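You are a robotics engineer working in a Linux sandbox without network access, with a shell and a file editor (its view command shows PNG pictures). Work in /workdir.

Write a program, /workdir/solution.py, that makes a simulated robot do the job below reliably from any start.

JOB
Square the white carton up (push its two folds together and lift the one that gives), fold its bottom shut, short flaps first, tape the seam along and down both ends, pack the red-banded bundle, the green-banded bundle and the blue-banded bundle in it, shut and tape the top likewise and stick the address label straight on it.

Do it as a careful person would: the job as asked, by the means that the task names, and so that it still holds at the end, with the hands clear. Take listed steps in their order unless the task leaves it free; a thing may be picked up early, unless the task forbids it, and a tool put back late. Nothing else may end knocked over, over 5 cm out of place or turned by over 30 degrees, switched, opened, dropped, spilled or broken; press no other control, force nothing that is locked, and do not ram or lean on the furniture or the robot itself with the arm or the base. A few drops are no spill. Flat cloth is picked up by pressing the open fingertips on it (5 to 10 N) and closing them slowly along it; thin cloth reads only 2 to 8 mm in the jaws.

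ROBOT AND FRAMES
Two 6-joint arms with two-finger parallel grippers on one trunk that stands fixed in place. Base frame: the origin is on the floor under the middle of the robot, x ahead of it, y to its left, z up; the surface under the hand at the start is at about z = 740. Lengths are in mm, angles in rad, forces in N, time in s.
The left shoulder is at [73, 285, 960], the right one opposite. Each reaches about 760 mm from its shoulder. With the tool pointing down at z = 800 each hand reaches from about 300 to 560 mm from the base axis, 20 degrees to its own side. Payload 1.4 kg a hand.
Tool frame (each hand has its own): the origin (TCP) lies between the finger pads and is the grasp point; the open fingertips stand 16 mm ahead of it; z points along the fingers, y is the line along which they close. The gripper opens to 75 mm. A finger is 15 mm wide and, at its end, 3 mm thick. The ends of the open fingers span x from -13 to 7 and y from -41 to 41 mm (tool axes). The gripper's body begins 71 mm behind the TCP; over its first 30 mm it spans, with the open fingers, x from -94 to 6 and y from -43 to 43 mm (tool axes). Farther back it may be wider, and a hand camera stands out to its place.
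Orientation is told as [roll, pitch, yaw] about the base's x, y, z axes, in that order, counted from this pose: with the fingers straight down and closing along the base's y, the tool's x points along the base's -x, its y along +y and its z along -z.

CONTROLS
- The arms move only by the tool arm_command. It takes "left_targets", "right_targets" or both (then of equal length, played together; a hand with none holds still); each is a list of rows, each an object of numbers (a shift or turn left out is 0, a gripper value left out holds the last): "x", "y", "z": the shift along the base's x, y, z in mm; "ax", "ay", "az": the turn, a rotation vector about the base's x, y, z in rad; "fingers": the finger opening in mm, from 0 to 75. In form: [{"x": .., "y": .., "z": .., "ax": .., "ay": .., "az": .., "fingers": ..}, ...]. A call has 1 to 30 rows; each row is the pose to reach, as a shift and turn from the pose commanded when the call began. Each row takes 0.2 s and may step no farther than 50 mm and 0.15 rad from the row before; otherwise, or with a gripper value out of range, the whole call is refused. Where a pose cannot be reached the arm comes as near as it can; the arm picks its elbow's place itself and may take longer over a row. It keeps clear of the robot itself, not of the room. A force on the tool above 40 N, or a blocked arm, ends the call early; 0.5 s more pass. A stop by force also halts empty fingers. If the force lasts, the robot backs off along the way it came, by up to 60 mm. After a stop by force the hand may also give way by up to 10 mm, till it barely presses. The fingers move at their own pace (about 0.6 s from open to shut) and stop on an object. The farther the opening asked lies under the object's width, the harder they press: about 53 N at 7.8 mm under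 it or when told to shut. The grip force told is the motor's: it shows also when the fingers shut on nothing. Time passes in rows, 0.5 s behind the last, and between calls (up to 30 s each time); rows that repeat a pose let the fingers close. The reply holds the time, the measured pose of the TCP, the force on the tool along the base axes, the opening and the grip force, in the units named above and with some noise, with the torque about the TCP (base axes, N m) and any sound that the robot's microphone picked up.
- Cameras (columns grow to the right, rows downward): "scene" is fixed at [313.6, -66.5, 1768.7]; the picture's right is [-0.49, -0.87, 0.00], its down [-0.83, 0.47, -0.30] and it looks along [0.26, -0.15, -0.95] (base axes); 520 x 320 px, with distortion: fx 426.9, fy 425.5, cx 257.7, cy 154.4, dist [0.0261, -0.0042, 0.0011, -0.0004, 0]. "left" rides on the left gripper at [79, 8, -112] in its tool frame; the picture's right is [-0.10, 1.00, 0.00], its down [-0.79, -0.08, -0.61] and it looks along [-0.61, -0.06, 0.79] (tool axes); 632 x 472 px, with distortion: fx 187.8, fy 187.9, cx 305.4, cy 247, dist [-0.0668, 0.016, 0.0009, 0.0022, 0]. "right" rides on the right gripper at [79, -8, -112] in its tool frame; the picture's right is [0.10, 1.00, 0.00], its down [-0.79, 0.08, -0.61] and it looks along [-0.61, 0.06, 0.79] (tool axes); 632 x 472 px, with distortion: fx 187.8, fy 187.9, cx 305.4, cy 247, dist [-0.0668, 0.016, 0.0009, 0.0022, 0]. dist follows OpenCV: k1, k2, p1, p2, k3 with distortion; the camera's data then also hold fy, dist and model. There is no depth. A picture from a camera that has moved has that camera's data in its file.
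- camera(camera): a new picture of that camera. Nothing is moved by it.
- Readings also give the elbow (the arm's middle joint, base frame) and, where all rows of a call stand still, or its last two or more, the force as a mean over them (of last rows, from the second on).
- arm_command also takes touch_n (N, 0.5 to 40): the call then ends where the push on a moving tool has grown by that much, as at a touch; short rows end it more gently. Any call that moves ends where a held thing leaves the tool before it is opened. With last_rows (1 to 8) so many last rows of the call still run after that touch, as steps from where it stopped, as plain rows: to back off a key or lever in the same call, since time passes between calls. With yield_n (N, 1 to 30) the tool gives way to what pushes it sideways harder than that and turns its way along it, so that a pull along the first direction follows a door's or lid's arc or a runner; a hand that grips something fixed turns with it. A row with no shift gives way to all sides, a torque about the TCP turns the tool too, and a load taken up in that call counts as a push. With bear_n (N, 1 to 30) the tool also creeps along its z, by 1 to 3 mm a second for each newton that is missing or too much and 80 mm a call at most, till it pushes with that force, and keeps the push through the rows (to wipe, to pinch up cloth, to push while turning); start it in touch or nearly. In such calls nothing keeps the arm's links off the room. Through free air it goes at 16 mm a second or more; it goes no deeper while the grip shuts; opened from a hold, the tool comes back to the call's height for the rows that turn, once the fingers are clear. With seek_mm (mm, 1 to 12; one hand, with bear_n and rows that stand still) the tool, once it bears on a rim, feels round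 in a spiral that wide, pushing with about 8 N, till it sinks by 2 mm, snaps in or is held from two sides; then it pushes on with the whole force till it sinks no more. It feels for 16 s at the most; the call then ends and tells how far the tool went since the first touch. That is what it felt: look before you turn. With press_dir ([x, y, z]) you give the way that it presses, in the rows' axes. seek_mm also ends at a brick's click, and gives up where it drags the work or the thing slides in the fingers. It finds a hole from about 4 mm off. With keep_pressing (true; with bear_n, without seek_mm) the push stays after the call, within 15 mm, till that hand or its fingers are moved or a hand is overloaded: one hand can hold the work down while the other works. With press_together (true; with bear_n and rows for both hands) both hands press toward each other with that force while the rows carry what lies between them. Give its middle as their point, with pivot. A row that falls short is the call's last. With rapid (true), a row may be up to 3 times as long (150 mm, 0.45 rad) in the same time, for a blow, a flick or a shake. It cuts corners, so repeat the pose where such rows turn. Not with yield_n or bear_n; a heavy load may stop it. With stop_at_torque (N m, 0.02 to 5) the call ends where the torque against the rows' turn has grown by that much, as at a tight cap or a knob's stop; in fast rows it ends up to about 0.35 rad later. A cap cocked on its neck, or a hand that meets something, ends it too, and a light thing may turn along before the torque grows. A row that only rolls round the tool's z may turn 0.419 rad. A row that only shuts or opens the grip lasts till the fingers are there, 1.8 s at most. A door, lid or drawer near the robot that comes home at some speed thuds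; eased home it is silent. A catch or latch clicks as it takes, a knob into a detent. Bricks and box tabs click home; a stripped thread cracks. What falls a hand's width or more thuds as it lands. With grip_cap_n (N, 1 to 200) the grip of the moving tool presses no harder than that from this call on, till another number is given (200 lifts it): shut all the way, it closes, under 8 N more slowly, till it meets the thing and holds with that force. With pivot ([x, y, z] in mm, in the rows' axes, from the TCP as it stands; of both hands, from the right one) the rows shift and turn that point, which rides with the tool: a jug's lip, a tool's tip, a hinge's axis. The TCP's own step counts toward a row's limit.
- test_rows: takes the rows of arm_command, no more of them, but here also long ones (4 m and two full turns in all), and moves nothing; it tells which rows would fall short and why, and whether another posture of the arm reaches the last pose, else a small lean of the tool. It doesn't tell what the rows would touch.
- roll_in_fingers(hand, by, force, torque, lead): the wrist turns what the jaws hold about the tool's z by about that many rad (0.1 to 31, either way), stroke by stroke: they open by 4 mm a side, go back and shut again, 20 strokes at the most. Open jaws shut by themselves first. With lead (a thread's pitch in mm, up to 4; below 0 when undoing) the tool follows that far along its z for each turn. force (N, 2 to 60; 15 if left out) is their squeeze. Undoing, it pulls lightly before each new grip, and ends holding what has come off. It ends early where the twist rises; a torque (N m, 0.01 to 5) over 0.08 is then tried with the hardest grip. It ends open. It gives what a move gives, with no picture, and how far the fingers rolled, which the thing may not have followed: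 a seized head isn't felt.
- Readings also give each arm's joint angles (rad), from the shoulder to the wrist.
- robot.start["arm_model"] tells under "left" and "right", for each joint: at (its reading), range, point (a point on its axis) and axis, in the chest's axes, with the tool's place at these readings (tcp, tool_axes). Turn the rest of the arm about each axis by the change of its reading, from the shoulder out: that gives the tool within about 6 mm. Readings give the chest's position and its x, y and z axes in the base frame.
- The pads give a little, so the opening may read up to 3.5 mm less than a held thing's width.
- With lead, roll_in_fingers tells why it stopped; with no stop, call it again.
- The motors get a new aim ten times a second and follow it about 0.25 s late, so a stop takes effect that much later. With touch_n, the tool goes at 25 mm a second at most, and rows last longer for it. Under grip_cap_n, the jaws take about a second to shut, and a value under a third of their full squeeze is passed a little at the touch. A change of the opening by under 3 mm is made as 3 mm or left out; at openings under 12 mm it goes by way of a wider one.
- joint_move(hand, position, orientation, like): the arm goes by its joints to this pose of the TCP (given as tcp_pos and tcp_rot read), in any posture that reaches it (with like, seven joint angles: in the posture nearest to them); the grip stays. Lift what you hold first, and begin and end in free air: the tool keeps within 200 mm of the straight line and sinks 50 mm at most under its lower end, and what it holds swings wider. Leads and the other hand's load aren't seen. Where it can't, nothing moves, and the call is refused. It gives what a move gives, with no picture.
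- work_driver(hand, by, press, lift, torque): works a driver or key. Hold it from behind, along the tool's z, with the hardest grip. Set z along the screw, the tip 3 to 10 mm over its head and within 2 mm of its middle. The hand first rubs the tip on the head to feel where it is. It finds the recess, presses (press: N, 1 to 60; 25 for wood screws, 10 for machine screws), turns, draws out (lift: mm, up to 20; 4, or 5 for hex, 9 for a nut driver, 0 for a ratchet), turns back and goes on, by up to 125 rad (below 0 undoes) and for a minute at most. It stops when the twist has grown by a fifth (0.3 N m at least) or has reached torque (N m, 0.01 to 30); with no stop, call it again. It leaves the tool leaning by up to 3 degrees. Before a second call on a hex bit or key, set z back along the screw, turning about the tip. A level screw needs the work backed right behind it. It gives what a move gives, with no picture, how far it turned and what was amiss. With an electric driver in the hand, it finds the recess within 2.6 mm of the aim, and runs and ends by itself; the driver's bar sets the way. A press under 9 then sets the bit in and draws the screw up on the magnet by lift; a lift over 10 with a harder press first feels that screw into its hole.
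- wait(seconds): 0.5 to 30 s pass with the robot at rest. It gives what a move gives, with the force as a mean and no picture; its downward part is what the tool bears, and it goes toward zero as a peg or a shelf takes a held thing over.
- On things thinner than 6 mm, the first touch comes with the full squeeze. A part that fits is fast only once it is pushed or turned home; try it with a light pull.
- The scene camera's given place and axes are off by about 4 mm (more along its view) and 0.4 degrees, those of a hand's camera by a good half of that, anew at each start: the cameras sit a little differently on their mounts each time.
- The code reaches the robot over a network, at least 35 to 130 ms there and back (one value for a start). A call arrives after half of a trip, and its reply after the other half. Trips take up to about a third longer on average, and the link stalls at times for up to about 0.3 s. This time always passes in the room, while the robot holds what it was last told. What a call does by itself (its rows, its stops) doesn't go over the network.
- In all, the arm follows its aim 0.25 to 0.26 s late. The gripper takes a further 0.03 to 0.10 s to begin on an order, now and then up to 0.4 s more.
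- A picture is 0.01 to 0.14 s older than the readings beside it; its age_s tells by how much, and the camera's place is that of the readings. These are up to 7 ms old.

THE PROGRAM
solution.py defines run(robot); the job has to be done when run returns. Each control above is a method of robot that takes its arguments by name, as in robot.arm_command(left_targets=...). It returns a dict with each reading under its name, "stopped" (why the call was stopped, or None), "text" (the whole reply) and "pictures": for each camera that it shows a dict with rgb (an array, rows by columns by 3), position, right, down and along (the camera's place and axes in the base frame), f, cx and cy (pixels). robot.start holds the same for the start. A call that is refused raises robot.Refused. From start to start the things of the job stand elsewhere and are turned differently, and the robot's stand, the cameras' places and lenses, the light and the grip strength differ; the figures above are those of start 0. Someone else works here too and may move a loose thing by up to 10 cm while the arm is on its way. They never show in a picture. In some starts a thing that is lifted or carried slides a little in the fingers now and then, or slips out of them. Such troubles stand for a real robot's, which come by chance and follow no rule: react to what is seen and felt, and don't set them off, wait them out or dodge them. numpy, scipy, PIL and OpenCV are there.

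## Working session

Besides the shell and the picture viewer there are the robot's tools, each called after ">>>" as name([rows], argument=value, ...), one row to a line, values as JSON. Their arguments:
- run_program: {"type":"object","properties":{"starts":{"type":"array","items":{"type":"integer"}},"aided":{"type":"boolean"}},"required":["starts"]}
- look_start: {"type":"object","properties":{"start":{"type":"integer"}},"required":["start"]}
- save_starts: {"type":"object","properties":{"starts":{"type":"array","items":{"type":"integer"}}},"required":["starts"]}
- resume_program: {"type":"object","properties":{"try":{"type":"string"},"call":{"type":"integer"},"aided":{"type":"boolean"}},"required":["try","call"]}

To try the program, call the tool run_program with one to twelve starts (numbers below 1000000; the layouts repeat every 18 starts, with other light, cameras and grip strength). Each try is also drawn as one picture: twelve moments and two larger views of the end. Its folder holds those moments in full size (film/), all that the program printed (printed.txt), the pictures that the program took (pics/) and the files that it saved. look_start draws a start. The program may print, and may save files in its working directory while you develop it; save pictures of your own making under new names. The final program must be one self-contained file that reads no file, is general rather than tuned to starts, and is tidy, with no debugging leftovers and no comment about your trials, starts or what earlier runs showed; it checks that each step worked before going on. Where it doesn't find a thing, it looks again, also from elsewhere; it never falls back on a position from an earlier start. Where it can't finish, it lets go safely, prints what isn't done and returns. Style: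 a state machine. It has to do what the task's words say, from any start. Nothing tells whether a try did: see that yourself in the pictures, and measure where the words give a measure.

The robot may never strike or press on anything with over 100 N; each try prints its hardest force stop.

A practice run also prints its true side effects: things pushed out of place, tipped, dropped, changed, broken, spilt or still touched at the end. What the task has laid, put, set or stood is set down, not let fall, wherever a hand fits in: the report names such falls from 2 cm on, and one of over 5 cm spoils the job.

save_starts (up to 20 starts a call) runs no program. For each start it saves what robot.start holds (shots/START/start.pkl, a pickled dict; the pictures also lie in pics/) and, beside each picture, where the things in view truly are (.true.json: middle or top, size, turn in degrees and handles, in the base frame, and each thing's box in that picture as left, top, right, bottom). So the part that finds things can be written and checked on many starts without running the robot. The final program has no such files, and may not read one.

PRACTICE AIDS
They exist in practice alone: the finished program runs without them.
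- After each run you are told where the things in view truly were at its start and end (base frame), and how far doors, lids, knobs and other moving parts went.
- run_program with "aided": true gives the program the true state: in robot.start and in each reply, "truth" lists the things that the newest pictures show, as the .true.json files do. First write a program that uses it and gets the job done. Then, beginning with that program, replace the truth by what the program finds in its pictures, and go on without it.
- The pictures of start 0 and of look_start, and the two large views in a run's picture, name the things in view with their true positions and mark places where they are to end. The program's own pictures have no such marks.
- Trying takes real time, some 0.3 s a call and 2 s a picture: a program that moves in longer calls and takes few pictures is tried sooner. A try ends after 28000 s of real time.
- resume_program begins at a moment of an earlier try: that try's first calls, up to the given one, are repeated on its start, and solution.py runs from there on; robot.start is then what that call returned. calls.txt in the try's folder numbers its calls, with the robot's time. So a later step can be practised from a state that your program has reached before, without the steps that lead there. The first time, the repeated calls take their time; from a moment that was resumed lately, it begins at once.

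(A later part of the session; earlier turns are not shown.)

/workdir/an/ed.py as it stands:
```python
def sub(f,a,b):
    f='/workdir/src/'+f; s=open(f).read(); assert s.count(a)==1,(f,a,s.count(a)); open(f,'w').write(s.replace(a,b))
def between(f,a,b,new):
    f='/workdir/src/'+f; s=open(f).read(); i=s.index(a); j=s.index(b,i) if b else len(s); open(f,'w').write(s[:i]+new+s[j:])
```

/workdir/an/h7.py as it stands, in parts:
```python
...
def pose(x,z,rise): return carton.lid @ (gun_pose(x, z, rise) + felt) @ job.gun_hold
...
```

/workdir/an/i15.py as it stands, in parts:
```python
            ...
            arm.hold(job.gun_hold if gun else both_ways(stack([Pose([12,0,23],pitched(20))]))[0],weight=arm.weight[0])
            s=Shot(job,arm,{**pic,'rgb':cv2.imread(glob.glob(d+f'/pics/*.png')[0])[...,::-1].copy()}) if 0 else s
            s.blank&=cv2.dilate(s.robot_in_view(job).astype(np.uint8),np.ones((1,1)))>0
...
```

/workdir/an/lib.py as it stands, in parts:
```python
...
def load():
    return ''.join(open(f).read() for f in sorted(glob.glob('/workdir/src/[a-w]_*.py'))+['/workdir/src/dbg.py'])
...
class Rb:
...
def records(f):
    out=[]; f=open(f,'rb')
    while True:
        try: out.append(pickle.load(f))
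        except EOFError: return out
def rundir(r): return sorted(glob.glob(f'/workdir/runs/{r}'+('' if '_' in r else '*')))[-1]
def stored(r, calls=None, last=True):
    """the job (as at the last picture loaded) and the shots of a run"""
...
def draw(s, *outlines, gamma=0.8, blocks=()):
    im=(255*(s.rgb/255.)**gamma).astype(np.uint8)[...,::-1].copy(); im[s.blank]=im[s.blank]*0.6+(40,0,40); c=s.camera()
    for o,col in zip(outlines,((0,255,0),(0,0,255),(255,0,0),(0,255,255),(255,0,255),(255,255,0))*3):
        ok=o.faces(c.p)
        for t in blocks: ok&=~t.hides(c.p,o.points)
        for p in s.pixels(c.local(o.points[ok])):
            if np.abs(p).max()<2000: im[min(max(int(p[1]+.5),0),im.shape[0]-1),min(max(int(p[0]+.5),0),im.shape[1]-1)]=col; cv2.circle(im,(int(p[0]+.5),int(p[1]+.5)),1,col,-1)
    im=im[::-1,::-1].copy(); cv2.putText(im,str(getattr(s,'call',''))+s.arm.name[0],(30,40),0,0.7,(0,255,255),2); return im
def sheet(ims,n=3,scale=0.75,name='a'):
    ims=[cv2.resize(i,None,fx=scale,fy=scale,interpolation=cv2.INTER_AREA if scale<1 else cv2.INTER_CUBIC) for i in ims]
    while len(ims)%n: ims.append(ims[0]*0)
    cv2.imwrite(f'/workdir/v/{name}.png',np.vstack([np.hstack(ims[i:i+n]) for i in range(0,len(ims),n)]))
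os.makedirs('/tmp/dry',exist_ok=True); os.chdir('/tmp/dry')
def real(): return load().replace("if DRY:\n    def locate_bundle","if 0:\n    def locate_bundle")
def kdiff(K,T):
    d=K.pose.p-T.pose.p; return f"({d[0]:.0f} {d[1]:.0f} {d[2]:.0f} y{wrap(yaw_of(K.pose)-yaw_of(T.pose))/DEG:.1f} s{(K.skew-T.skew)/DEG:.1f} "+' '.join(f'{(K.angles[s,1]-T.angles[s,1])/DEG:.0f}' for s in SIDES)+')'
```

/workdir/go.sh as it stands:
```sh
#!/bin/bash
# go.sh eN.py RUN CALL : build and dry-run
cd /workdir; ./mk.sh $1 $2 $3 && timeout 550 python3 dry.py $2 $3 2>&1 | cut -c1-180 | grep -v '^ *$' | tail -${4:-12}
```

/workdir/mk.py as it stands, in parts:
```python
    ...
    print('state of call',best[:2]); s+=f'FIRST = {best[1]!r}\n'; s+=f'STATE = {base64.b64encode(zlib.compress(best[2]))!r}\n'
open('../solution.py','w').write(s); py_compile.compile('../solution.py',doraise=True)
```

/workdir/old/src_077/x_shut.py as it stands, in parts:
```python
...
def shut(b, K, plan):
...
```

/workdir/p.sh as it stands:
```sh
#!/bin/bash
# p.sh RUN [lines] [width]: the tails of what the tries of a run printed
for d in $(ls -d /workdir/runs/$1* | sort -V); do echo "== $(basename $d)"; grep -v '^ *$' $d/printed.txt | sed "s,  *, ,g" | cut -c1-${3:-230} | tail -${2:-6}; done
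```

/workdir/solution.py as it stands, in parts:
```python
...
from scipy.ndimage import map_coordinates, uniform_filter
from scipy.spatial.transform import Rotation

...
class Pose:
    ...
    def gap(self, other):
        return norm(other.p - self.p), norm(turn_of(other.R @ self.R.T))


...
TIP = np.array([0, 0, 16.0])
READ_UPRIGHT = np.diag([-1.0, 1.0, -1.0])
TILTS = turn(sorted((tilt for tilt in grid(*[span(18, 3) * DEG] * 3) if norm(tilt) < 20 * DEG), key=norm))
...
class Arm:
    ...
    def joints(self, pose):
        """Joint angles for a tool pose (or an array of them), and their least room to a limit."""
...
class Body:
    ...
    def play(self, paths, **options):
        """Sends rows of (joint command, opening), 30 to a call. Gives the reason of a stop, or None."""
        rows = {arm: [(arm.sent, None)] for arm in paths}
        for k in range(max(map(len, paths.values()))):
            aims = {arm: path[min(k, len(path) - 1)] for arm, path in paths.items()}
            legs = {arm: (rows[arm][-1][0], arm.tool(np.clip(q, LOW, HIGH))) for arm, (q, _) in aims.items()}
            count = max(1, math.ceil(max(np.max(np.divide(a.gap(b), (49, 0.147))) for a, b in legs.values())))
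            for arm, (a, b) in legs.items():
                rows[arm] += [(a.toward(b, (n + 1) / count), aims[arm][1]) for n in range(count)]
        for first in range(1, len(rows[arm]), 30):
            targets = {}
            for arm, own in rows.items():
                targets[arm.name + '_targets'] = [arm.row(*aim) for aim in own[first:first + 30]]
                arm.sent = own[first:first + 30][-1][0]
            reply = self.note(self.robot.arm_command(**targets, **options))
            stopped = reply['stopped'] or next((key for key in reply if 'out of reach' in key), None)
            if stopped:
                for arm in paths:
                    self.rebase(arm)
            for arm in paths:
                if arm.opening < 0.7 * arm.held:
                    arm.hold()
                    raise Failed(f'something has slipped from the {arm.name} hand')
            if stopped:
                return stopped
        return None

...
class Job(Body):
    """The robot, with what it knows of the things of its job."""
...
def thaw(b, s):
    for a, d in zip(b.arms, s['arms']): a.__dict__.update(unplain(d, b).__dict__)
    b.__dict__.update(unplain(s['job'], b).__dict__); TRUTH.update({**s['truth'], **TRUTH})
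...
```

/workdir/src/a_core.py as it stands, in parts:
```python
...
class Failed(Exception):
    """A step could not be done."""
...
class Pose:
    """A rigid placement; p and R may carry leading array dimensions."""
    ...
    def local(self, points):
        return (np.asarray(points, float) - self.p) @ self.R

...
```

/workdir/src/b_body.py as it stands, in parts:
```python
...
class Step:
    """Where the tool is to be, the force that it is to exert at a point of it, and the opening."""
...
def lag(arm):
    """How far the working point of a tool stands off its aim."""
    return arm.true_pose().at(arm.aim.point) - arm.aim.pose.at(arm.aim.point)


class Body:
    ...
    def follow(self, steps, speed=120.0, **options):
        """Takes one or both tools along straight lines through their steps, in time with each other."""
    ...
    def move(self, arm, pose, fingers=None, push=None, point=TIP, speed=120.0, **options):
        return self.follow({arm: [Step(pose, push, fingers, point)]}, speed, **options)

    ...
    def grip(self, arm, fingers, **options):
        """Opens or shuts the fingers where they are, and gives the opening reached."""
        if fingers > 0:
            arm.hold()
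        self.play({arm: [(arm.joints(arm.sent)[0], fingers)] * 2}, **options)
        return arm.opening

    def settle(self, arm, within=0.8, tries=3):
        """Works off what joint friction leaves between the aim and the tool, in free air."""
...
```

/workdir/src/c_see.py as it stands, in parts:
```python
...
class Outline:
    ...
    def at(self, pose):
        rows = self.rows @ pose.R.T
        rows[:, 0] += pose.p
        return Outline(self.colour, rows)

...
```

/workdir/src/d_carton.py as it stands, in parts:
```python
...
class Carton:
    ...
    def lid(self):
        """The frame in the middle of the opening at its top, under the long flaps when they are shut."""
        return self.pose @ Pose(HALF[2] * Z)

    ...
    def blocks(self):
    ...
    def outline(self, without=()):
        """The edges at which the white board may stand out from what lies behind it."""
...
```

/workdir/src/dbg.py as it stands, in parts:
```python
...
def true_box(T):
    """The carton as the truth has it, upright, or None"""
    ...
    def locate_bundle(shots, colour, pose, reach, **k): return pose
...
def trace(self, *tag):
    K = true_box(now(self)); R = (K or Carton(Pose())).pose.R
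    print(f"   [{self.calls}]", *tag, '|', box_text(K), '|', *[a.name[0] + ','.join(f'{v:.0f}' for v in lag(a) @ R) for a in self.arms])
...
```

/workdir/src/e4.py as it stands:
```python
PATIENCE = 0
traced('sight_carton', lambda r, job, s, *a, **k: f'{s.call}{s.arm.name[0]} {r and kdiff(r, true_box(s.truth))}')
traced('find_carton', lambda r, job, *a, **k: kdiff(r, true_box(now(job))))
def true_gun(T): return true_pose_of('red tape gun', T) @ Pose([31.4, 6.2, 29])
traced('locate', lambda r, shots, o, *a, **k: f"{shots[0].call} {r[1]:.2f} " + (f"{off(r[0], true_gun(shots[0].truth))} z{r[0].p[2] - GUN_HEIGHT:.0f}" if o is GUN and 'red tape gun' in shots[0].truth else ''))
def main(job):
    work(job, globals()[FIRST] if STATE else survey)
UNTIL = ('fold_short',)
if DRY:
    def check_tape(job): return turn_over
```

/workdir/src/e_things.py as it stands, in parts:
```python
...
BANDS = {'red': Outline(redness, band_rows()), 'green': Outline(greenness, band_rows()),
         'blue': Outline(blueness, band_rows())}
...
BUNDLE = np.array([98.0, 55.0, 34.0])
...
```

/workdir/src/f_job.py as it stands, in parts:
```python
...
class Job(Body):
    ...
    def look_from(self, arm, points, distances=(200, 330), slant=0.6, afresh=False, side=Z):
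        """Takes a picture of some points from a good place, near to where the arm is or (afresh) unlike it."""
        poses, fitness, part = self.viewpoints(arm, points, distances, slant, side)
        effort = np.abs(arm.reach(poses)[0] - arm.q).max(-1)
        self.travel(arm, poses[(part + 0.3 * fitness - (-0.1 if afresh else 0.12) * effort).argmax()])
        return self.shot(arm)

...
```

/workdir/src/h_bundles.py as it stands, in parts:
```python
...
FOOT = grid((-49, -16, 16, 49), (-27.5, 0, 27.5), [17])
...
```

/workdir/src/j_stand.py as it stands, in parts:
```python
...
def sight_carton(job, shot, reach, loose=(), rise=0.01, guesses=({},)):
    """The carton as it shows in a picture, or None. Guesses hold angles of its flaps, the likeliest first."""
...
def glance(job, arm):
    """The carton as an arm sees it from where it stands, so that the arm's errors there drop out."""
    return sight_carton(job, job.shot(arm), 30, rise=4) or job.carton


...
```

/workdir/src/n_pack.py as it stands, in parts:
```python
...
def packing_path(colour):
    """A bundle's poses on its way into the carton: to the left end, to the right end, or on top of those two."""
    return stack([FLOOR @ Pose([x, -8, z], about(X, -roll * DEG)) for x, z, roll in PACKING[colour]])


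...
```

```bash
cd /workdir && cat > /tmp/a.py <<'EOF'
exec(open('/workdir/an/lib.py').read()); exec(real())
ims=[]
for call in (469,479,489,509):
    job,(s,)=stored('101',[call]); T=true_box(s.truth); K0=job.carton
    K=sight_carton(job,s,30,rise=4)
    print(call,kdiff(K0,T),kdiff(K,T))
    ims.append(draw(s,T.outline(),K.outline(),blocks=T.blocks().values()))
sheet(ims,2,1.0)
EOF
python3 /tmp/a.py
```

```text
469 (-1 1 -3 y0.3 s0 1 -0 1 2) (-0 13 1 y-0.1 s0 1 -0 1 1)
479 (9 2 -3 y5.5 s0 2 -0 1 1) (0 -1 -1 y0.2 s0 2 0 1 0)
489 (0 -1 -3 y0.2 s0 2 0 1 0) (0 -1 -1 y0.1 s0 2 -0 1 0)
509 (0 1 -3 y0.3 s0 2 -0 1 -0) (1 -1 -2 y0.1 s0 2 -0 1 -0)
```

View /workdir/v/a.png

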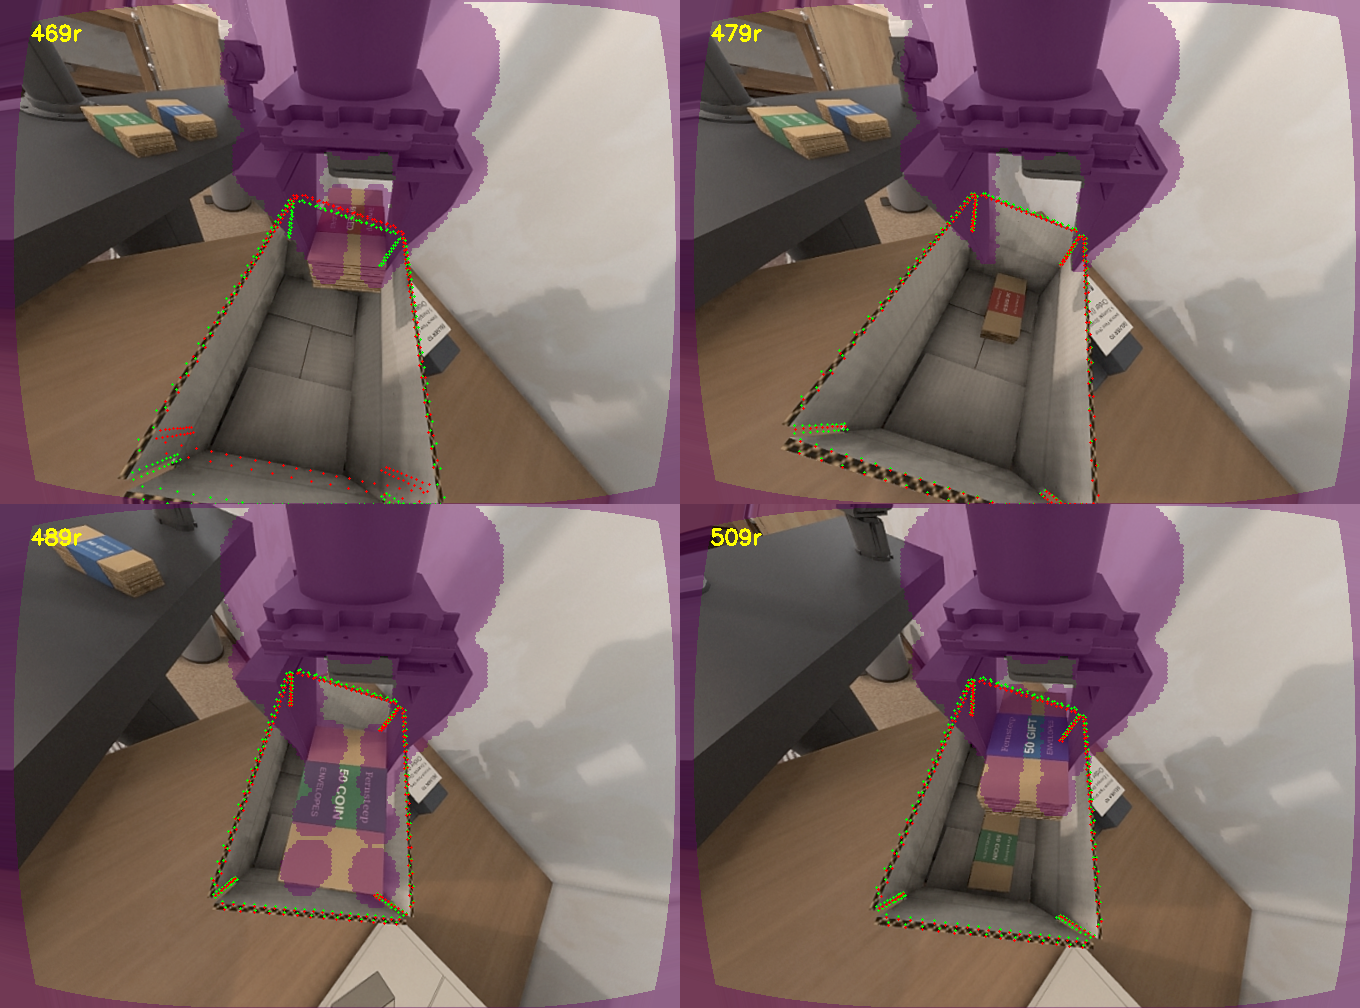

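```bash
cd /workdir && cat > /tmp/e.py <<'EOF'
import sys; sys.path.insert(0,'/workdir/an')
from ed import *
f='n_pack.py'
between(f,"    path = glance(job, arm).pose",None,'''    carton = sight_carton(job, job.shot(arm), 9, rise=4)
    if not carton:
        raise Failed('the carton is not where it was')
    path = carton.pose @ bundles @ grips[0]
    job.move(arm, path[0])
    job.settle(arm, 2)
    for stage in range(1, len(path.p)):
        job.move(arm, path[stage], speed=60)
        job.trace(stage)
        if lag(arm)[2] > 12:
            job.follow({arm: [Step(pose) for pose in path[stage - 1::-1]]}, 80)
            raise Failed(f'the {colour}-banded bundle does not go in')
    job.grip(arm, 66)
    job.follow({arm: [Step(pose) for pose in path[-2::-1]]}, 80)
    check_packed(job, colour)
    return pack if len(job.packed) < len(BANDS) else line_up


def check_packed(job, colour):
    """Sees that a bundle lies in its place in the carton, low enough for the flaps to shut."""
    for number in range(3):
        carton = glance(job, job.right)
        place = carton.pose @ Pose(packing_path(colour).p[-1] - 7 * Z)
        shot = job.look_from(job.right, place.at(FOOT), slant=0.9, afresh=True) if number else job.shot(job.right)
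        found = locate_bundle([shot], colour, place, 30, rise=10)
        job.trace('in', found and carton.pose.local(found.p))
        if found and found.p[2] + BUNDLE[2] < carton.lid.p[2]:
            job.packed.append(colour)
            return
    raise Failed(f'the {colour}-banded bundle does not lie in the carton')
''')
EOF
python3 /tmp/e.py; sed -i 's/shot(job,s,30/shot(job,s,9/; s/sight_carton(job,s,30/sight_carton(job,s,9/' /tmp/a.py; python3 /tmp/a.py
sed -i "s/^UNTIL = .*/UNTIL = ('take_label',)/; s/def check_tape(job): return turn_over/def check_tape(job): return return_gun if job.carton.taped else turn_over/" src/e4.py; ./go.sh e4.py 101 544 40
```

```text
469 (-1 1 -3 y0.3 s0 1 -0 1 2) (1 -1 0 y-0.2 s0 1 -0 1 1)
479 (9 2 -3 y5.5 s0 2 -0 1 1) (1 -1 -1 y0.2 s0 2 0 0 0)
489 (0 -1 -3 y0.2 s0 2 0 1 0) (0 -1 -1 y0.1 s0 2 -0 1 -0)
509 (0 1 -3 y0.3 s0 2 -0 1 -0) (0 -1 -1 y0.1 s0 1 -0 1 -0)
state of call (544, 'fold_short')
   sight_carton 614r (-1 -0 -3 y-0.2 s-0 91 90 89 -2)
   sight_carton 620l (-1 -0 -3 y-0.2 s-0 91 90 89 -2)
   [625] 3 0.0 | [ 456. -204.  793.] yaw -84  th 92 L-1 R0 F1 B1 | l0,0,0 r0,0,0
   [627] 5 0.0 | [ 456. -204.  793.] yaw -84  th 92 L-1 R0 F1 B1 | l0,0,0 r0,0,0
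   [629] 7 0.0 | [ 456. -204.  793.] yaw -84  th 92 L-1 R0 F1 B1 | l0,0,0 r0,0,0
   [631] 9 0.0 | [ 456. -204.  793.] yaw -84  th 92 L-1 R0 F1 B1 | l0,0,0 r0,0,0
   sight_carton 635r (-1 -0 -3 y-0.2 s-0 91 90 89 89)
   sight_carton 637r (-1 -0 -3 y-0.2 s-0 91 90 89 89)
   find_carton (-1 -0 -3 y-0.2 s-0 91 90 89 89)
   [637] shut | [ 456. -204.  793.] yaw -84  th 92 L-1 R0 F1 B1 | l0,0,0 r0,0,0
[637] -> swing t=1015 real=7
   [637] swing [-2.6 -2.1 -1.5 -0.8 -0.1  0.3  0.3 -0.5 -1.2 -1.9 -0.4 -0.9 -1.4] -2.0 | [ 456. -204.  793.] yaw -84  th 92 L-1 R0 F1 B1 | l0,0,0 r0,0,0
[637] -> take_gun t=1015 real=7
   locate 639 1.00 (6 -3 0.5) z0
   locate 641 1.00 (6 -3 0.5) z0
   [646] hold [-80.21 -24.    -3.99] [0. 0. 0.] | [ 456. -204.  793.] yaw -84  th 92 L-1 R0 F1 B1 | l0,0,0 r0,0,0
[646] -> tape t=1015 real=8
   [649] hold [-80.21 -24.    -3.99] [0. 0. 0.] | [ 456. -204.  793.] yaw -84  th 92 L-1 R0 F1 B1 | l0,0,0 r0,0,0
   [650] (140, -45, 85) | [ 456. -204.  793.] yaw -84  th 92 L-1 R0 F1 B1 | l0,0,0 r0,0,0
   [652] (np.float64(125.5), -45, 85, -7) | [ 456. -204.  793.] yaw -84  th 92 L-1 R0 F1 B1 | l0,0,0 r0,0,0
   [653] (np.float64(125.5), -13, 85, -6.5, -1) | [ 456. -204.  793.] yaw -84  th 92 L-1 R0 F1 B1 | l0,0,0 r0,0,0
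   [655] (104, 22, 82) | [ 456. -204.  793.] yaw -84  th 92 L-1 R0 F1 B1 | l0,0,0 r0,0,0
   [656] (104, 15.5, 82, 0, 3) | [ 456. -204.  793.] yaw -84  th 92 L-1 R0 F1 B1 | l0,0,0 r0,0,0
   [657] (104, 15.5, 82, 0, 7) | [ 456. -204.  793.] yaw -84  th 92 L-1 R0 F1 B1 | l0,0,0 r0,0,0
   [658] (25, 15.5, 82, -1, 7) | [ 456. -204.  793.] yaw -84  th 92 L-1 R0 F1 B1 | l0,0,0 r0,0,0
   [662] (-104, 15.5, 18, -1, 7) | [ 456. -204.  793.] yaw -84  th 92 L-1 R0 F1 B1 | l0,0,0 r0,0,0
   [663] (-133, -21, -10) | [ 456. -204.  793.] yaw -84  th 92 L-1 R0 F1 B1 | l0,0,0 r0,0,0
   [663] steady 32.33544402321738 18.88938616974457 110.71120573016839 [-75.   0.   3.] [ 0.22  0.28 -0.94] | [ 456. -204.  793.] yaw -84  th 92 L-1 R0 F1 B1 | l0,0,0 r0,0,0
   [666] (np.float64(-125.5), -21, -10, 3) | [ 456. -204.  793.] yaw -84  th 92 L-1 R0 F1 B1 | l0,0,0 r0,0,0
   [668] (np.float64(-125.5), -21, -10, 7.5) | [ 456. -204.  793.] yaw -84  th 92 L-1 R0 F1 B1 | l0,0,0 r0,0,0
   [669] (np.float64(-125.5), -63, 0, 7.5, 1) | [ 456. -204.  793.] yaw -84  th 92 L-1 R0 F1 B1 | l0,0,0 r0,0,0
   [670] (np.float64(-125.5), -63, 0) | [ 456. -204.  793.] yaw -84  th 92 L-1 R0 F1 B1 | l0,0,0 r0,0,0
   [674] (-190, -30, 35) | [ 456. -204.  793.] yaw -84  th 92 L-1 R0 F1 B1 | l0,0,0 r0,0,0
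[674] -> put_gun_down t=1015 real=11
   [678] hold [-80.21 -24.    -3.99] [0. 0. 0.] | [ 456. -204.  793.] yaw -84  th 92 L-1 R0 F1 B1 | l0,0,0 r0,0,0
[683] -> check_tape t=1015 real=13
[683] -> return_gun t=1015 real=13
   locate 685 1.00 (6 -3 0.5) z0
[685] -> take_label t=1015 real=13
end 685
```

>>> resume_program(try="101_start6", call=544, aided=true)

```text
start 6: the program ran to its end; ended at 1335 s after 173 calls; force stops 0; side effects: order carton back top is still touched; order gun is still touched; picture: runs/102_start6/film.png
truly, at the start (base frame, mm): red-banded bundle middle [506.0, -210.0, 757.0], turned -76.0 degrees; white carton inside top [280.0, -216.0, 818.0], turned -135.0 degrees; green-banded bundle middle [407.0, -18.0, 757.0], turned 102.0 degrees; blue-banded bundle middle [508.0, 81.0, 757.0], turned -119.0 degrees; address label middle [590.0, -110.0, 815.0], turned -135.0 degrees; white carton front top flap middle [374.0, -310.0, 742.0], turned to 0.0 degrees (shut 90.0, open 0.0); white carton back top flap middle [268.0, -416.0, 751.0], turned to 0.0 degrees (shut 90.0, open 0.0); white carton left top flap middle [396.0, -283.0, 748.0], turned to 0.0 degrees (shut 90.0, open 0.0); white carton back wall middle [205.0, -354.0, 751.0], turned to 178.0 degrees (shut 90.0, open 0.0); white carton left wall middle [336.0, -223.0, 748.0], turned to 2.0 degrees (shut 90.0, open 0.0); carton leaflet middle [505.0, -547.0, 873.0], turned -135.0 degrees; white carton left bottom flap middle [276.0, -163.0, 748.0], turned to 0.0 degrees (shut 90.0, open 0.0); white carton front bottom flap middle [248.0, -185.0, 742.0], turned to 0.0 degrees (shut 90.0, open 0.0); white carton back bottom flap middle [142.0, -291.0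, 751.0], turned to 0.0 degrees (shut 90.0, open 0.0); red tape gun middle [30.0, -548.0, 769.0], turned -35.0 degrees; label feeder middle [609.0, -128.0, 777.0], turned -135.0 degrees
truly, at the end (base frame, mm): white carton middle [353.0, -224.0, 792.0], turned 92.0 degrees; white carton inside top [429.0, -222.0, 748.0], turned 92.0 degrees; green-banded bundle middle [441.0, -278.0, 764.0], turned -89.0 degrees; blue-banded bundle middle [439.0, -226.0, 798.0], turned 93.0 degrees; address label middle [590.0, -110.0, 815.0], turned -135.0 degrees; white carton right top flap middle [425.0, -151.0, 839.0], turned to 89.8 degrees (shut 90.0, open 0.0); red tape gun middle [419.0, 49.0, 833.0], turned -89.0 degrees; white carton right wall middle [426.0, -113.0, 792.0], turned to 92.2 degrees (shut 90.0, open 0.0); white carton back top flap middle [468.0, -226.0, 843.0], turned to 90.1 degrees (shut 90.0, open 0.0); white carton front top flap middle [391.0, -223.0, 843.0], turned to 90.0 degrees (shut 90.0, open 0.0); white carton back wall middle [506.0, -225.0, 792.0], turned to 87.8 degrees (shut 90.0, open 0.0); white carton back bottom flap middle [468.0, -226.0, 742.0], turned to 90.0 degrees (shut 90.0, open 0.0); white carton left top flap middle [434.0, -298.0, 839.0], turned to 89.7 degrees (shut 90.0, open 0.0); white carton left bottom flap middle [434.0, -298.0, 745.0], turned to 89.7 degrees (shut 90.0, open 0.0); label feeder middle [609.0, -128.0, 777.0], turned -135.0 degrees; white carton left wall middle [433.0, -336.0, 792.0], turned to 92.2 degrees (shut 90.0, open 0.0)
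truly, parts that move: white carton front top flap turns from 90 (shut) to 0 (open) degrees: 0 at the start, -7.4 to 90.3 on the way, 90 at the end; white carton back top flap turns from 90 (shut) to 0 (open) degrees: 0 at the start, -6.6 to 90.1 on the way, 90.1 at the end; white carton left top flap turns from 90 (shut) to 0 (open) degrees: 0 at the start, 0 to 96.2 on the way, 89.7 at the end; white carton back wall turns from 90 (shut) to 0 (open) degrees: 178 at the start, 87.6 to 178 on the way, 87.8 at the end; white carton left wall turns from 90 (shut) to 0 (open) degrees: 2 at the start, 2 to 92.4 on the way, 92.2 at the end; white carton left bottom flap turns from 90 (shut) to 0 (open) degrees: 0 at the start, 0 to 89.7 on the way, 89.7 at the end; white carton front bottom flap turns from 90 (shut) to 0 (open) degrees: 0 at the start, 0 to 89.9 on the way, 89.9 at the end; white carton back bottom flap turns from 90 (shut) to 0 (open) degrees: 0 at the start, 0 to 90 on the way, 90 at the end
```

```bash
cd /workdir && ./p.sh 102 110 190 | sed 's/np.float64//g'
```

```text
== 102_start6
[544] -> fold_short t=1016 real=164
 sight_carton 547l (-4 -2 -3 y-0.2 s-0 -0 0 1 -2)
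 [553] 3 0.0 | [ 455. -204. 793.] yaw -84 th 92 L28 R0 F1 B1 | l1,-3,-0 r-1,2,-0
 [555] 5 -0.6 | [ 455. -204. 793.] yaw -84 th 92 L65 R0 F1 B1 | l0,-1,-10 r-1,2,-0
 [557] 7 -1.0 | [ 455. -204. 793.] yaw -84 th 92 L82 R0 F1 B1 | l-0,-3,7 r-1,2,-0
 [559] 9 -0.0 | [ 455. -204. 793.] yaw -84 th 92 L97 R0 F-1 B1 | l6,-4,1 r-1,2,-0
 sight_carton 564r (-1 0 -3 y0.2 s-0 -1 -0 2 0)
 sight_carton 566r (-0 2 -3 y0.2 s-0 -1 0 2 -0)
 find_carton (-1 1 -3 y0.2 s-0 -1 0 2 -0)
[566] -> fold_short t=0 real=212
 sight_carton 569r (2 -2 -4 y0.0 s-0 -1 0 1 -0)
 [575] 3 0.0 | [ 455. -204. 793.] yaw -84 th 92 L52 R28 F-1 B1 | l-2,-2,-1 r-4,-1,-2
 [577] 5 -1.0 | [ 455. -204. 793.] yaw -84 th 92 L52 R63 F-1 B1 | l-2,-2,-1 r-4,-3,-9
 [579] 7 -1.0 | [ 455. -204. 793.] yaw -84 th 92 L52 R80 F-1 B1 | l-2,-2,-1 r-2,1,8
 [581] 9 0.1 | [ 455. -205. 793.] yaw -84 th 92 L52 R96 F-1 B1 | l-2,-2,-1 r-7,3,1
 sight_carton 585r (2 -1 -2 y0.0 s-0 -1 -1 0 0)
 sight_carton 588r (-1 -1 -2 y0.0 s-0 0 -5 1 -1)
 find_carton (-1 -1 -2 y0.1 s-0 -0 -2 1 -1)
[588] -> line_up t=0 real=261
 sight_carton 590r (-2 -1 -2 y0.3 s-0 -0 -3 2 -1)
 sight_carton 592r (-2 -0 -2 y0.3 s-0 -1 -0 3 -2)
 find_carton (-2 -1 -2 y0.1 s-0 0 -5 2 -1)
 sight_carton 595l (-3 1 -3 y0.4 s-0 -0 -5 2 -0)
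 [600] at the flap | [ 455. -204. 793.] yaw -84 th 92 L52 R51 F-1 B1 | l2,-2,-1 r2,4,-2
 [602] lifted | [ 447. -199. 800.] yaw -84 [-0.02 -0.07 1. ] th 92 L52 R51 F-2 B1 | l-2,1,-16 r2,4,-2
 [604] carried | [ 450. -194. 806.] yaw -84 [-0.02 -0.16 0.99] th 92 L52 R51 F-7 B1 | l-5,-2,-6 r2,4,-2
 [606] down | [ 454. -200. 794.] yaw -84 th 92 L52 R51 F1 B1 | l-2,-6,2 r2,4,-2
 [608] let go | [ 453. -199. 793.] yaw -85 th 92 L52 R51 F1 B1 | l5,5,5 r2,4,-2
[608] -> line_up t=1128 real=305
 sight_carton 611r (-1 1 -2 y0.2 s-0 -0 -2 2 1)
 sight_carton 613r (-0 3 -2 y0.1 s-0 -1 -1 2 -1)
 find_carton (-1 1 -2 y0.0 s-0 -1 -0 2 -2)
[613] -> fold_short t=0 real=322
[613] -> fold_long t=0 real=322
 sight_carton 616r (1 -2 -2 y-0.1 s-0 -1 -0 1 -1)
 [622] 3 0.0 | [ 454. -211. 793.] yaw -77 th 92 L98 R90 F0 B-1 | l-0,5,2 r3,3,-9
 sight_carton 624r (3 -0 -2 y-0.3 s-0 -3 5 2 1)
 [630] 3 0.0 | [ 454. -212. 792.] yaw -77 th 92 L99 R90 F22 B-1 | l1,-2,2 r3,3,-9
 [632] 5 -0.2 | [ 454. -212. 793.] yaw -77 th 92 L106 R93 F47 B-1 | l1,-2,3 r2,3,-13
 [637] 3 -1.0 | [ 457. -215. 792.] yaw -76 th 92 L90 R90 F90 B-1 | l-3,-1,-2 r2,1,-3
 sight_carton 639r (-1 -2 -2 y0.0 s-0 0 -0 -0 -1)
 sight_carton 646l (-2 -1 -5 y0.7 s-0 0 -0 -0 -3)
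 [653] 3 0.0 | [ 458. -214. 792.] yaw -76 th 92 L90 R90 F90 B24 | l-0,2,3 r4,-2,-3
 [655] 5 -1.0 | [ 458. -214. 792.] yaw -76 th 92 L90 R90 F90 B80 | l-11,-13,-34 r4,-2,-3
 [657] 7 -1.0 | [ 458. -214. 792.] yaw -76 th 92 L90 R90 F90 B87 | l-10,1,-18 r4,-2,-4
 [659] 9 -1.0 | [ 458. -214. 792.] yaw -76 th 92 L90 R90 F90 B90 | l-6,6,3 r4,-2,-4
 sight_carton 663r (0 -2 -1 y-0.4 s-0 0 0 -0 0)
 sight_carton 665r (-2 -1 -1 y0.3 s-0 0 0 -0 0)
 find_carton (-1 -1 -1 y-0.0 s-0 0 0 -0 0)
 [665] shut | [ 458. -215. 792.] yaw -76 th 92 L90 R90 F90 B90 | l-5,6,4 r-1,-1,1
[665] -> swing t=0 real=441
 [665] swing [-0.5 0.2 0.2 0.2 -0.4 -1.1 -1.8 -0.3 -0.8 -1.4 -1.9 -2.5 -3.1] -14.0 | [ 458. -215. 792.] yaw -76 th 92 L90 R90 F90 B90 | l-5,6,4 r-1,-1,1
 [665] 0.993315000341122 [ 0.07 -0.16 -0.99] | [ 458. -215. 792.] yaw -76 th 92 L90 R90 F90 B90 | l-5,6,4 r-1,-1,1
 [669] swung | [ 430. -225. 792.] yaw -88 th 92 L90 R90 F90 B90 | l1,-4,4 r-1,-1,-1
 sight_carton 672r (2 -2 -1 y0.0 s-0 0 0 -0 0)
 sight_carton 674r (-2 1 -1 y0.5 s-0 0 0 -0 0)
 find_carton (2 -2 -1 y0.1 s-0 0 0 -0 0)
[674] -> swing t=0 real=477
 [674] swing [-1.8 -1.3 -0.7 -0.1 0.1 0.1 0.1 -0.6 -1.3 -1.9 -0.5 -1. -1.6] -2.0 | [ 430. -224. 792.] yaw -88 th 92 L90 R90 F90 B90 | l1,-4,4 r0,-1,-2
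[674] -> take_gun t=0 real=477
 locate 676 0.76 (3 -3 1.3) z0
 locate 679 0.84 (4 -3 0.9) z7
 [688] hold [-80.08 -25.31 -4.98] [-0.07 0.23 -0.59] | [ 430. -224. 791.] yaw -88 th 92 L90 R90 F90 B90 | l1,-4,4 r-2,2,-3
[688] -> tape t=0 real=516
 [691] hold [-80.03 -25.32 -7.62] [ 0.02 -1.29 0.01] | [ 430. -225. 792.] yaw -88 th 92 L90 R90 F90 B90 | l1,-4,4 r3,-0,-1
 [692] (140, -45, 85) | [ 430. -225. 792.] yaw -88 th 92 L90 R90 F90 B90 | l1,-4,3 r-1,-1,-0
 [697] ((125.5), -45, 85, -7) | [ 430. -225. 792.] yaw -88 th 92 L90 R90 F90 B90 | l1,-4,4 r-2,0,-1
 [698] ((125.5), -13, 85, -6.5, -1) | [ 430. -225. 792.] yaw -88 th 92 L90 R90 F90 B90 | l1,-4,4 r-1,-1,-2
 [700] (104, 22, 82) | [ 430. -225. 792.] yaw -88 th 92 L90 R90 F90 B90 | l1,-3,4 r2,3,0
 [701] (104, 15.5, 82, 0, 3) | [ 430. -225. 792.] yaw -88 th 92 L90 R90 F90 B90 | l1,-3,4 r2,-4,-6
 [702] (104, 15.5, 82, 0, 7) | [ 430. -225. 792.] yaw -88 th 92 L90 R90 F90 B90 | l1,-3,4 r3,2,-0
 [703] (25, 15.5, 82, -1, 7) | [ 430. -225. 792.] yaw -88 th 92 L90 R90 F90 B90 | l1,-3,4 r-4,0,0
 [707] (-104, 15.5, 18, -1, 7) | [ 430. -225. 792.] yaw -88 th 92 L90 R90 F90 B90 | l-3,2,-2 r-3,7,2
 [708] (-133, -21, -10) | [ 430. -225. 792.] yaw -88 th 92 L90 R90 F90 B90 | l-3,2,-2 r3,2,-3
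 [711] steady 24.672756693515836 9.115157912689867 118.39482049815064 [-75. -0. 3.] [ 0.54 -0.16 -0.82] | [ 430. -225. 792.] yaw -88 th 92 L90 R90 F90 B90 | l-3,2,-2 r-0,0,1
 [716] ((-125.5), -21, -10, 3) | [ 430. -225. 792.] yaw -88 th 92 L90 R90 F90 B90 | l4,2,4 r4,-6,2
STOP 717 stopped in row 6 (left hand): the arm was blocked (hand on something outside); the commanded pose is now the measured one
 at: tape:job.follow({left: [steady]}, 60) < follow:raise Failed('a move was cut short: ' + stopped)
tape: a move was cut short: stopped in row 6 (left hand): the arm was blocked (hand on something outside); the commanded pose is now the measured one
end 717
```

```bash
cd /workdir && cat > /tmp/a.py <<'EOF'
exec(open('/workdir/an/lib.py').read()); exec(load())
L=records(rundir('102')+'/log.pkl')
for r in L[-3:]: print(r['text'][:1500]); print('----')
n=0
for d in sorted(glob.glob('/workdir/runs/*')):
    if os.path.exists(d+'/log.pkl'):
        for k,r in enumerate(records(d+'/log.pkl')):
            if isinstance(r,dict) and r.get('stopped') and 'blocked' in r['stopped']: print(os.path.basename(d),k,r['stopped'][:90])
EOF
python3 /tmp/a.py; tail -3 runs/102_start6/calls.txt | cut -c1-1500
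```

```text
t: 1331.6
left_tcp_pos: [432.2, -143.9, 858.9]
left_tcp_rot: [0.464, -0.387, -2.755]
left_contact_force: [-0.5, -1.0, 12.6]
left_moment: [-0.02, -0.04, 0.01]
left_opening: 0.0
left_grasp_force: 40.0
left_joint angles: [0.799, 0.979, 0.0, 0.927, 0.901, 1.068, -1.777]
left_elbow: [227.0, 129.2, 1107.2]
right_tcp_pos: [435.8, 103.0, 818.6]
right_tcp_rot: [-1.567, 0.173, 1.661]
right_contact_force: [1.2, 0.6, -4.3]
right_moment: [0.27, 0.01, -0.02]
right_opening: 21.9
right_grasp_force: 52.1
right_joint angles: [1.124, 1.307, 0.0, 1.538, -1.265, 2.606, -1.737]
right_elbow: [179.0, -52.1, 1029.0]
left joints allow a turn about the tool's z of: [0.175, -0.349]
chest position: [-0.3, -0.0, 960.0]
chest axes: [[1.0, 0.0, 0.0002], [0.0, 1.0, -0.0001], [-0.0002, 0.0001, 1.0]]
stops so far: 1, the hardest at 40 N
----
t: 1332.8
left_tcp_pos: [432.2, -143.9, 858.8]
left_tcp_rot: [0.464, -0.387, -2.755]
left_contact_force: [1.6, 0.5, 12.2]
left_moment: [-0.08, -0.04, -0.01]
left_opening: 0.0
left_grasp_force: 40.0
left_joint angles: [0.799, 0.979, 0.0, 0.929, 0.901, 1.068, -1.777]
left_elbow: [227.0, 129.2, 1107.2]
right_tcp_pos: [435.5, 90.8, 819.4]
right_tcp_rot: [-1.567, 0.168, 1.63]
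right_contact_force: [1.2, 4.6, -6.0]
right_moment: [0.29, -0.03, -0.2]
right_opening: 21.9
right_grasp_force: 52.0
right_joint angles: [1.117, 1.292, 0.0, 1.574, -1.288, 2.63, -1.731]
right_elbow: [180.1, -53.9, 1032.9]
right joints allow a turn about the tool's z of: [0.873, -0.175]
chest position: [-0.3, -0.0, 960.0]
chest axes: [[1.0, 0.0, 0.0001], [0.0, 1.0, -0.0002], [-0.0001, 0.0002, 1.0]]
heard: rip
stops so far: 1, the hardest at 40 N
----
t: 1335.3
left_tcp_pos: [436.1, -149.0, 865.4]
left_tcp_rot: [0.501, -0.388, -2.781]
left_contact_force: [-0.3, -0.3, -0.4]
left_moment: [-0.11, -0.02, -0.05]
left_opening: 0.0
left_grasp_force: 40.0
left_joint angles: [0.796, 0.981, 0.0, 0.913, 0.888, 1.051, -1.787]
left_elbow: [227.0, 129.2, 1107.2]
right_tcp_pos: [434.1, 91.7, 808.6]
right_tcp_rot: [-1.55, 0.155, 1.646]
right_contact_force: [0.1, 0.2, -3.0]
right_moment: [0.26, -0.04, -0.09]
right_opening: 21.9
right_grasp_force: 52.1
right_joint angles: [1.119, 1.306, 0.0, 1.574, -1.267, 2.618, -1.691]
right_elbow: [180.0, -53.1, 1028.9]
left joints allow a turn about the tool's z of: [0.175, -0.524]
chest position: [-0.1, -0.1, 960.0]
chest axes: [[1.0, 0.0, -0.0001], [0.0, 1.0, 0.0], [0.0001, 0.0, 1.0]]
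stops so far: 2, the hardest at 40 N
stopped in row 6 (left hand): the arm was blocked (hand on something outside); the commanded pose is now the measured one
----
048_start1 6 stopped in row 3 (right hand): the arm was blocked; the commanded pose is now the measured
048_start1 7 stopped in row 12 (right hand): the arm was blocked; the commanded pose is now the measure
049_start1 27 stopped in row 3 (left hand): the arm was blocked; the commanded pose is now the measured 
049_start1 28 stopped in row 10 (left hand): the arm was blocked; the commanded pose is now the measured
049_start1 29 stopped in row 11 (left hand): the arm was blocked; the commanded pose is now the measured
049_start1 30 stopped in row 11 (left hand): the arm was blocked; the commanded pose is now the measured
053_start1 8 stopped in row 3 (left hand): the arm was blocked (hand on something outside); the command
054_start1 9 stopped in row 5 (left hand): the arm was blocked (hand on something outside); the command
089_start6 50 stopped in row 3 (left hand): the arm was blocked (hand on something outside); the command
090_start6 22 stopped in row 1 (left hand): the arm was blocked (hand on the other arm); the commanded p
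094_start6 25 stopped in row 12 (left hand): the arm was blocked (hand on something outside); the comman
096_start6 14 stopped in row 2 (right hand): the arm was blocked (forearm on something outside); the com
099_start6 11 stopped in row 14 (right hand): the arm was blocked; the commanded pose is now the measure
102_start6 173 stopped in row 6 (left hand): the arm was blocked (hand on something outside); the command
715 1331.6 s arm_command
716 1332.8 s arm_command
717 1335.3 s arm_command
```

```bash
cd /workdir && cat > an/replay.py <<'EOF'
"""Replays a try offline: the logged replies are fed to the try's own solution.py. Prints offsets of command to reading."""
import sys,glob,pickle,os,cv2,numpy as np
def replay(r, hook=None, src=None):
    d=sorted(glob.glob(f'/workdir/runs/{r}'+('' if '_' in r else '*')))[-1]
    f=open(d+'/log.pkl','rb'); L=[]
    while True:
        try: L.append(pickle.load(f))
        except EOFError: break
    return d,L
EOF
ls runs/102_start6; cat > /tmp/a.py <<'EOF'
exec(open('/workdir/an/lib.py').read()); exec(load())
rows=[]
for d in sorted(glob.glob('/workdir/runs/*')):
    b=os.path.basename(d)
    if b<'085' or not os.path.exists(d+'/state.pkl'): continue
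    F=[(k,pickle.loads(v)) for k,t,v in records(d+'/state.pkl')]
    if os.path.exists(d+'/shots.pkl'): F+=[(r[0],r[3]) for r in records(d+'/shots.pkl')]
    job=Job(Rb(1))
    for k,fz in F:
        thaw(job,fz)
        for a in job.arms:
            g=a.sent.gap(a.read)
            if g[0]>85: rows.append((round(g[0]),round(g[1],2),b,k,a.name,np.round(a.joints(a.sent)[0]-a.q,2)))
for r in sorted(rows,key=lambda r:-r[0])[:12]: print(*r)
EOF
python3 /tmp/a.py
```

```text
calls.txt
film
film.png
log.pkl
pics
printed.txt
shots.pkl
solution.py
state.pkl
110 0.32 102_start6 665 left [ 0.02  0.1   0.03  0.2   0.01 -0.01]
110 0.32 102_start6 663 left [ 0.02  0.1   0.03  0.2   0.01 -0.01]
110 0.32 102_start6 665 left [ 0.02  0.1   0.03  0.2   0.01 -0.01]
109 0.33 102_start6 674 left [ 0.    0.1   0.03  0.2   0.02 -0.01]
109 0.33 102_start6 674 left [ 0.    0.1   0.03  0.2   0.02 -0.01]
109 0.33 102_start6 688 left [ 0.    0.1   0.03  0.2   0.03 -0.01]
109 0.33 102_start6 672 left [ 0.    0.1   0.03  0.2   0.03 -0.01]
109 0.33 102_start6 674 left [ 0.    0.1   0.03  0.2   0.02 -0.01]
109 0.33 102_start6 676 left [ 0.    0.1   0.03  0.2   0.02 -0.01]
109 0.33 102_start6 679 left [ 0.    0.1   0.03  0.2   0.03 -0.01]
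109 0.33 102_start6 688 left [ 0.    0.1   0.03  0.2   0.03 -0.01]
109 0.33 102_start6 691 left [ 0.    0.1   0.03  0.2   0.03 -0.01]
```

```bash
cd /workdir && cat > an/replay.py <<'EOF'
"""Replays a resumed try offline: the logged replies are fed to the try's own solution.py."""
import sys,glob,pickle,os,cv2,numpy as np,io,contextlib
def recs(f):
    out=[]; f=open(f,'rb')
    while True:
        try: out.append(pickle.load(f))
        except EOFError: return out
def replay(r, hook):
    d=sorted(glob.glob(f'/workdir/runs/{r}'+('' if '_' in r else '*')))[-1]
    L=recs(d+'/log.pkl'); S=recs(d+'/shots.pkl') if os.path.exists(d+'/shots.pkl') else []
    files=sorted((f for f in glob.glob(d+'/pics/*.png') if 'scene' not in f), key=lambda f:int(os.path.basename(f).split('_')[0]))[-len(S):]
    pics=[dict(s[2],rgb=cv2.imread(f)[...,::-1].copy()) for s,f in zip(S,files)]
    class R:
        class Refused(Exception): pass
        start=L[0]; k=0
        def next(s):
            s.k+=1
            if s.k>=len(L): raise SystemExit
            return dict(L[s.k])
        def arm_command(s,**kw):
            r=s.next(); hook(G,G['JOB'][0],s.k,kw,r); return r
        def camera(s,camera): return dict(s.next(),pictures={camera:pics.pop(0)})
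    os.environ.pop('DRY',None); os.makedirs('/tmp/dry',exist_ok=True); os.chdir('/tmp/dry')
    G={'JOB':[]}; exec(open(d+'/solution.py').read(),G); G['keep']=lambda *a:None; G['print']=lambda *a,**k:None
    f=G['resumed']; G['resumed']=lambda robot: G['JOB'].append(f(robot)) or G['JOB'][0]
    try: G['run'](R())
    except SystemExit: pass
EOF
cat > /tmp/a.py <<'EOF'
exec(open('/workdir/an/replay.py').read())
for run in ('089','094','098','099','102'):
    rows=[]
    def hook(G,job,k,kw,r):
        for a in job.arms:
            if a.name+'_targets' not in kw: continue
            R=G['Rotation'].from_euler('xyz',r[a.name+'_tcp_rot']).as_matrix()@G['READ_UPRIGHT']; P=G['Pose'](r[a.name+'_tcp_pos'],R)
            if r['stopped']: P=a.read
            g=a.sent.gap(P); rows.append((round(g[0]),round(g[1],2),run,k,a.name,len(kw[a.name+'_targets']),np.round(a.joints(a.sent)[0]-a.joints(P)[0],2),(r['stopped'] or '')[:70]))
    try: replay(run,hook)
    except Exception as e: print(run,repr(e))
    for r in sorted(rows,key=lambda r:-r[0])[:3]+sorted(rows,key=lambda r:-r[1])[:2]+[r for r in rows if r[-1]]: print(*r)
    print()
EOF
timeout 550 python3 /tmp/a.py
```

```text
122 0.37 089 50 left 3 [-0.02  0.11  0.06  0.22  0.03 -0.03] stopped in row 3 (left hand): the arm was blocked (hand on something o
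97 0.29 089 49 left 2 [-0.02  0.09  0.05  0.17  0.02 -0.03] 
81 0.24 089 102 left 2 [0.   0.07 0.07 0.07 0.03 0.03] 
122 0.37 089 50 left 3 [-0.02  0.11  0.06  0.22  0.03 -0.03] stopped in row 3 (left hand): the arm was blocked (hand on something o
97 0.29 089 49 left 2 [-0.02  0.09  0.05  0.17  0.02 -0.03] 
122 0.37 089 50 left 3 [-0.02  0.11  0.06  0.22  0.03 -0.03] stopped in row 3 (left hand): the arm was blocked (hand on something o

130 0.36 094 25 left 12 [-0.01  0.09  0.17  0.1   0.02 -0.03] stopped in row 12 (left hand): the arm was blocked (hand on something 
97 0.31 094 10 left 1 [-0.    0.08  0.05  0.18  0.02 -0.  ] 
92 0.29 094 6 left 1 [0.   0.08 0.04 0.17 0.01 0.  ] 
130 0.36 094 25 left 12 [-0.01  0.09  0.17  0.1   0.02 -0.03] stopped in row 12 (left hand): the arm was blocked (hand on something 
97 0.31 094 10 left 1 [-0.    0.08  0.05  0.18  0.02 -0.  ] 
130 0.36 094 25 left 12 [-0.01  0.09  0.17  0.1   0.02 -0.03] stopped in row 12 (left hand): the arm was blocked (hand on something 

4 0.01 098 5 right 30 [-0.01 -0.   -0.   -0.   -0.   -0.  ] 
3 0.01 098 6 right 7 [-0.01 -0.   -0.01  0.   -0.    0.  ] 
2 0.01 098 3 right 27 [-0.01 -0.    0.01 -0.   -0.   -0.01] 
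1 0.01 098 1 right 25 [-0.   -0.    0.01 -0.01  0.01 -0.  ] 
2 0.01 098 3 right 27 [-0.01 -0.    0.01 -0.   -0.   -0.01] 

322 1.43 099 11 right 14 [-0.01  1.14  0.09 -0.36 -1.32 -0.41] stopped in row 14 (right hand): the arm was blocked; the commanded pos
27 0.07 099 21 left 8 [ 0.04 -0.02 -0.01 -0.01 -0.02  0.01] 
27 0.07 099 22 left 9 [ 0.03 -0.02 -0.02 -0.03 -0.01  0.01] 
322 1.43 099 11 right 14 [-0.01  1.14  0.09 -0.36 -1.32 -0.41] stopped in row 14 (right hand): the arm was blocked; the commanded pos
21 0.09 099 72 right 4 [ 0.01  0.03 -0.01  0.05 -0.01  0.  ] 
322 1.43 099 11 right 14 [-0.01  1.14  0.09 -0.36 -1.32 -0.41] stopped in row 14 (right hand): the arm was blocked; the commanded pos

119 0.39 102 173 left 6 [-0.01  0.11  0.06  0.18  0.11  0.04] stopped in row 6 (left hand): the arm was blocked (hand on something o
110 0.32 102 116 left 5 [ 0.02  0.1   0.03  0.19  0.01 -0.01] 
110 0.33 102 155 left 1 [ 0.    0.1   0.03  0.21  0.02 -0.01] 
119 0.39 102 173 left 6 [-0.01  0.11  0.06  0.18  0.11  0.04] stopped in row 6 (left hand): the arm was blocked (hand on something o
96 0.33 102 88 left 2 [-0.01  0.09  0.02  0.19  0.03  0.03] 
119 0.39 102 173 left 6 [-0.01  0.11  0.06  0.18  0.11  0.04] stopped in row 6 (left hand): the arm was blocked (hand on something o
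```

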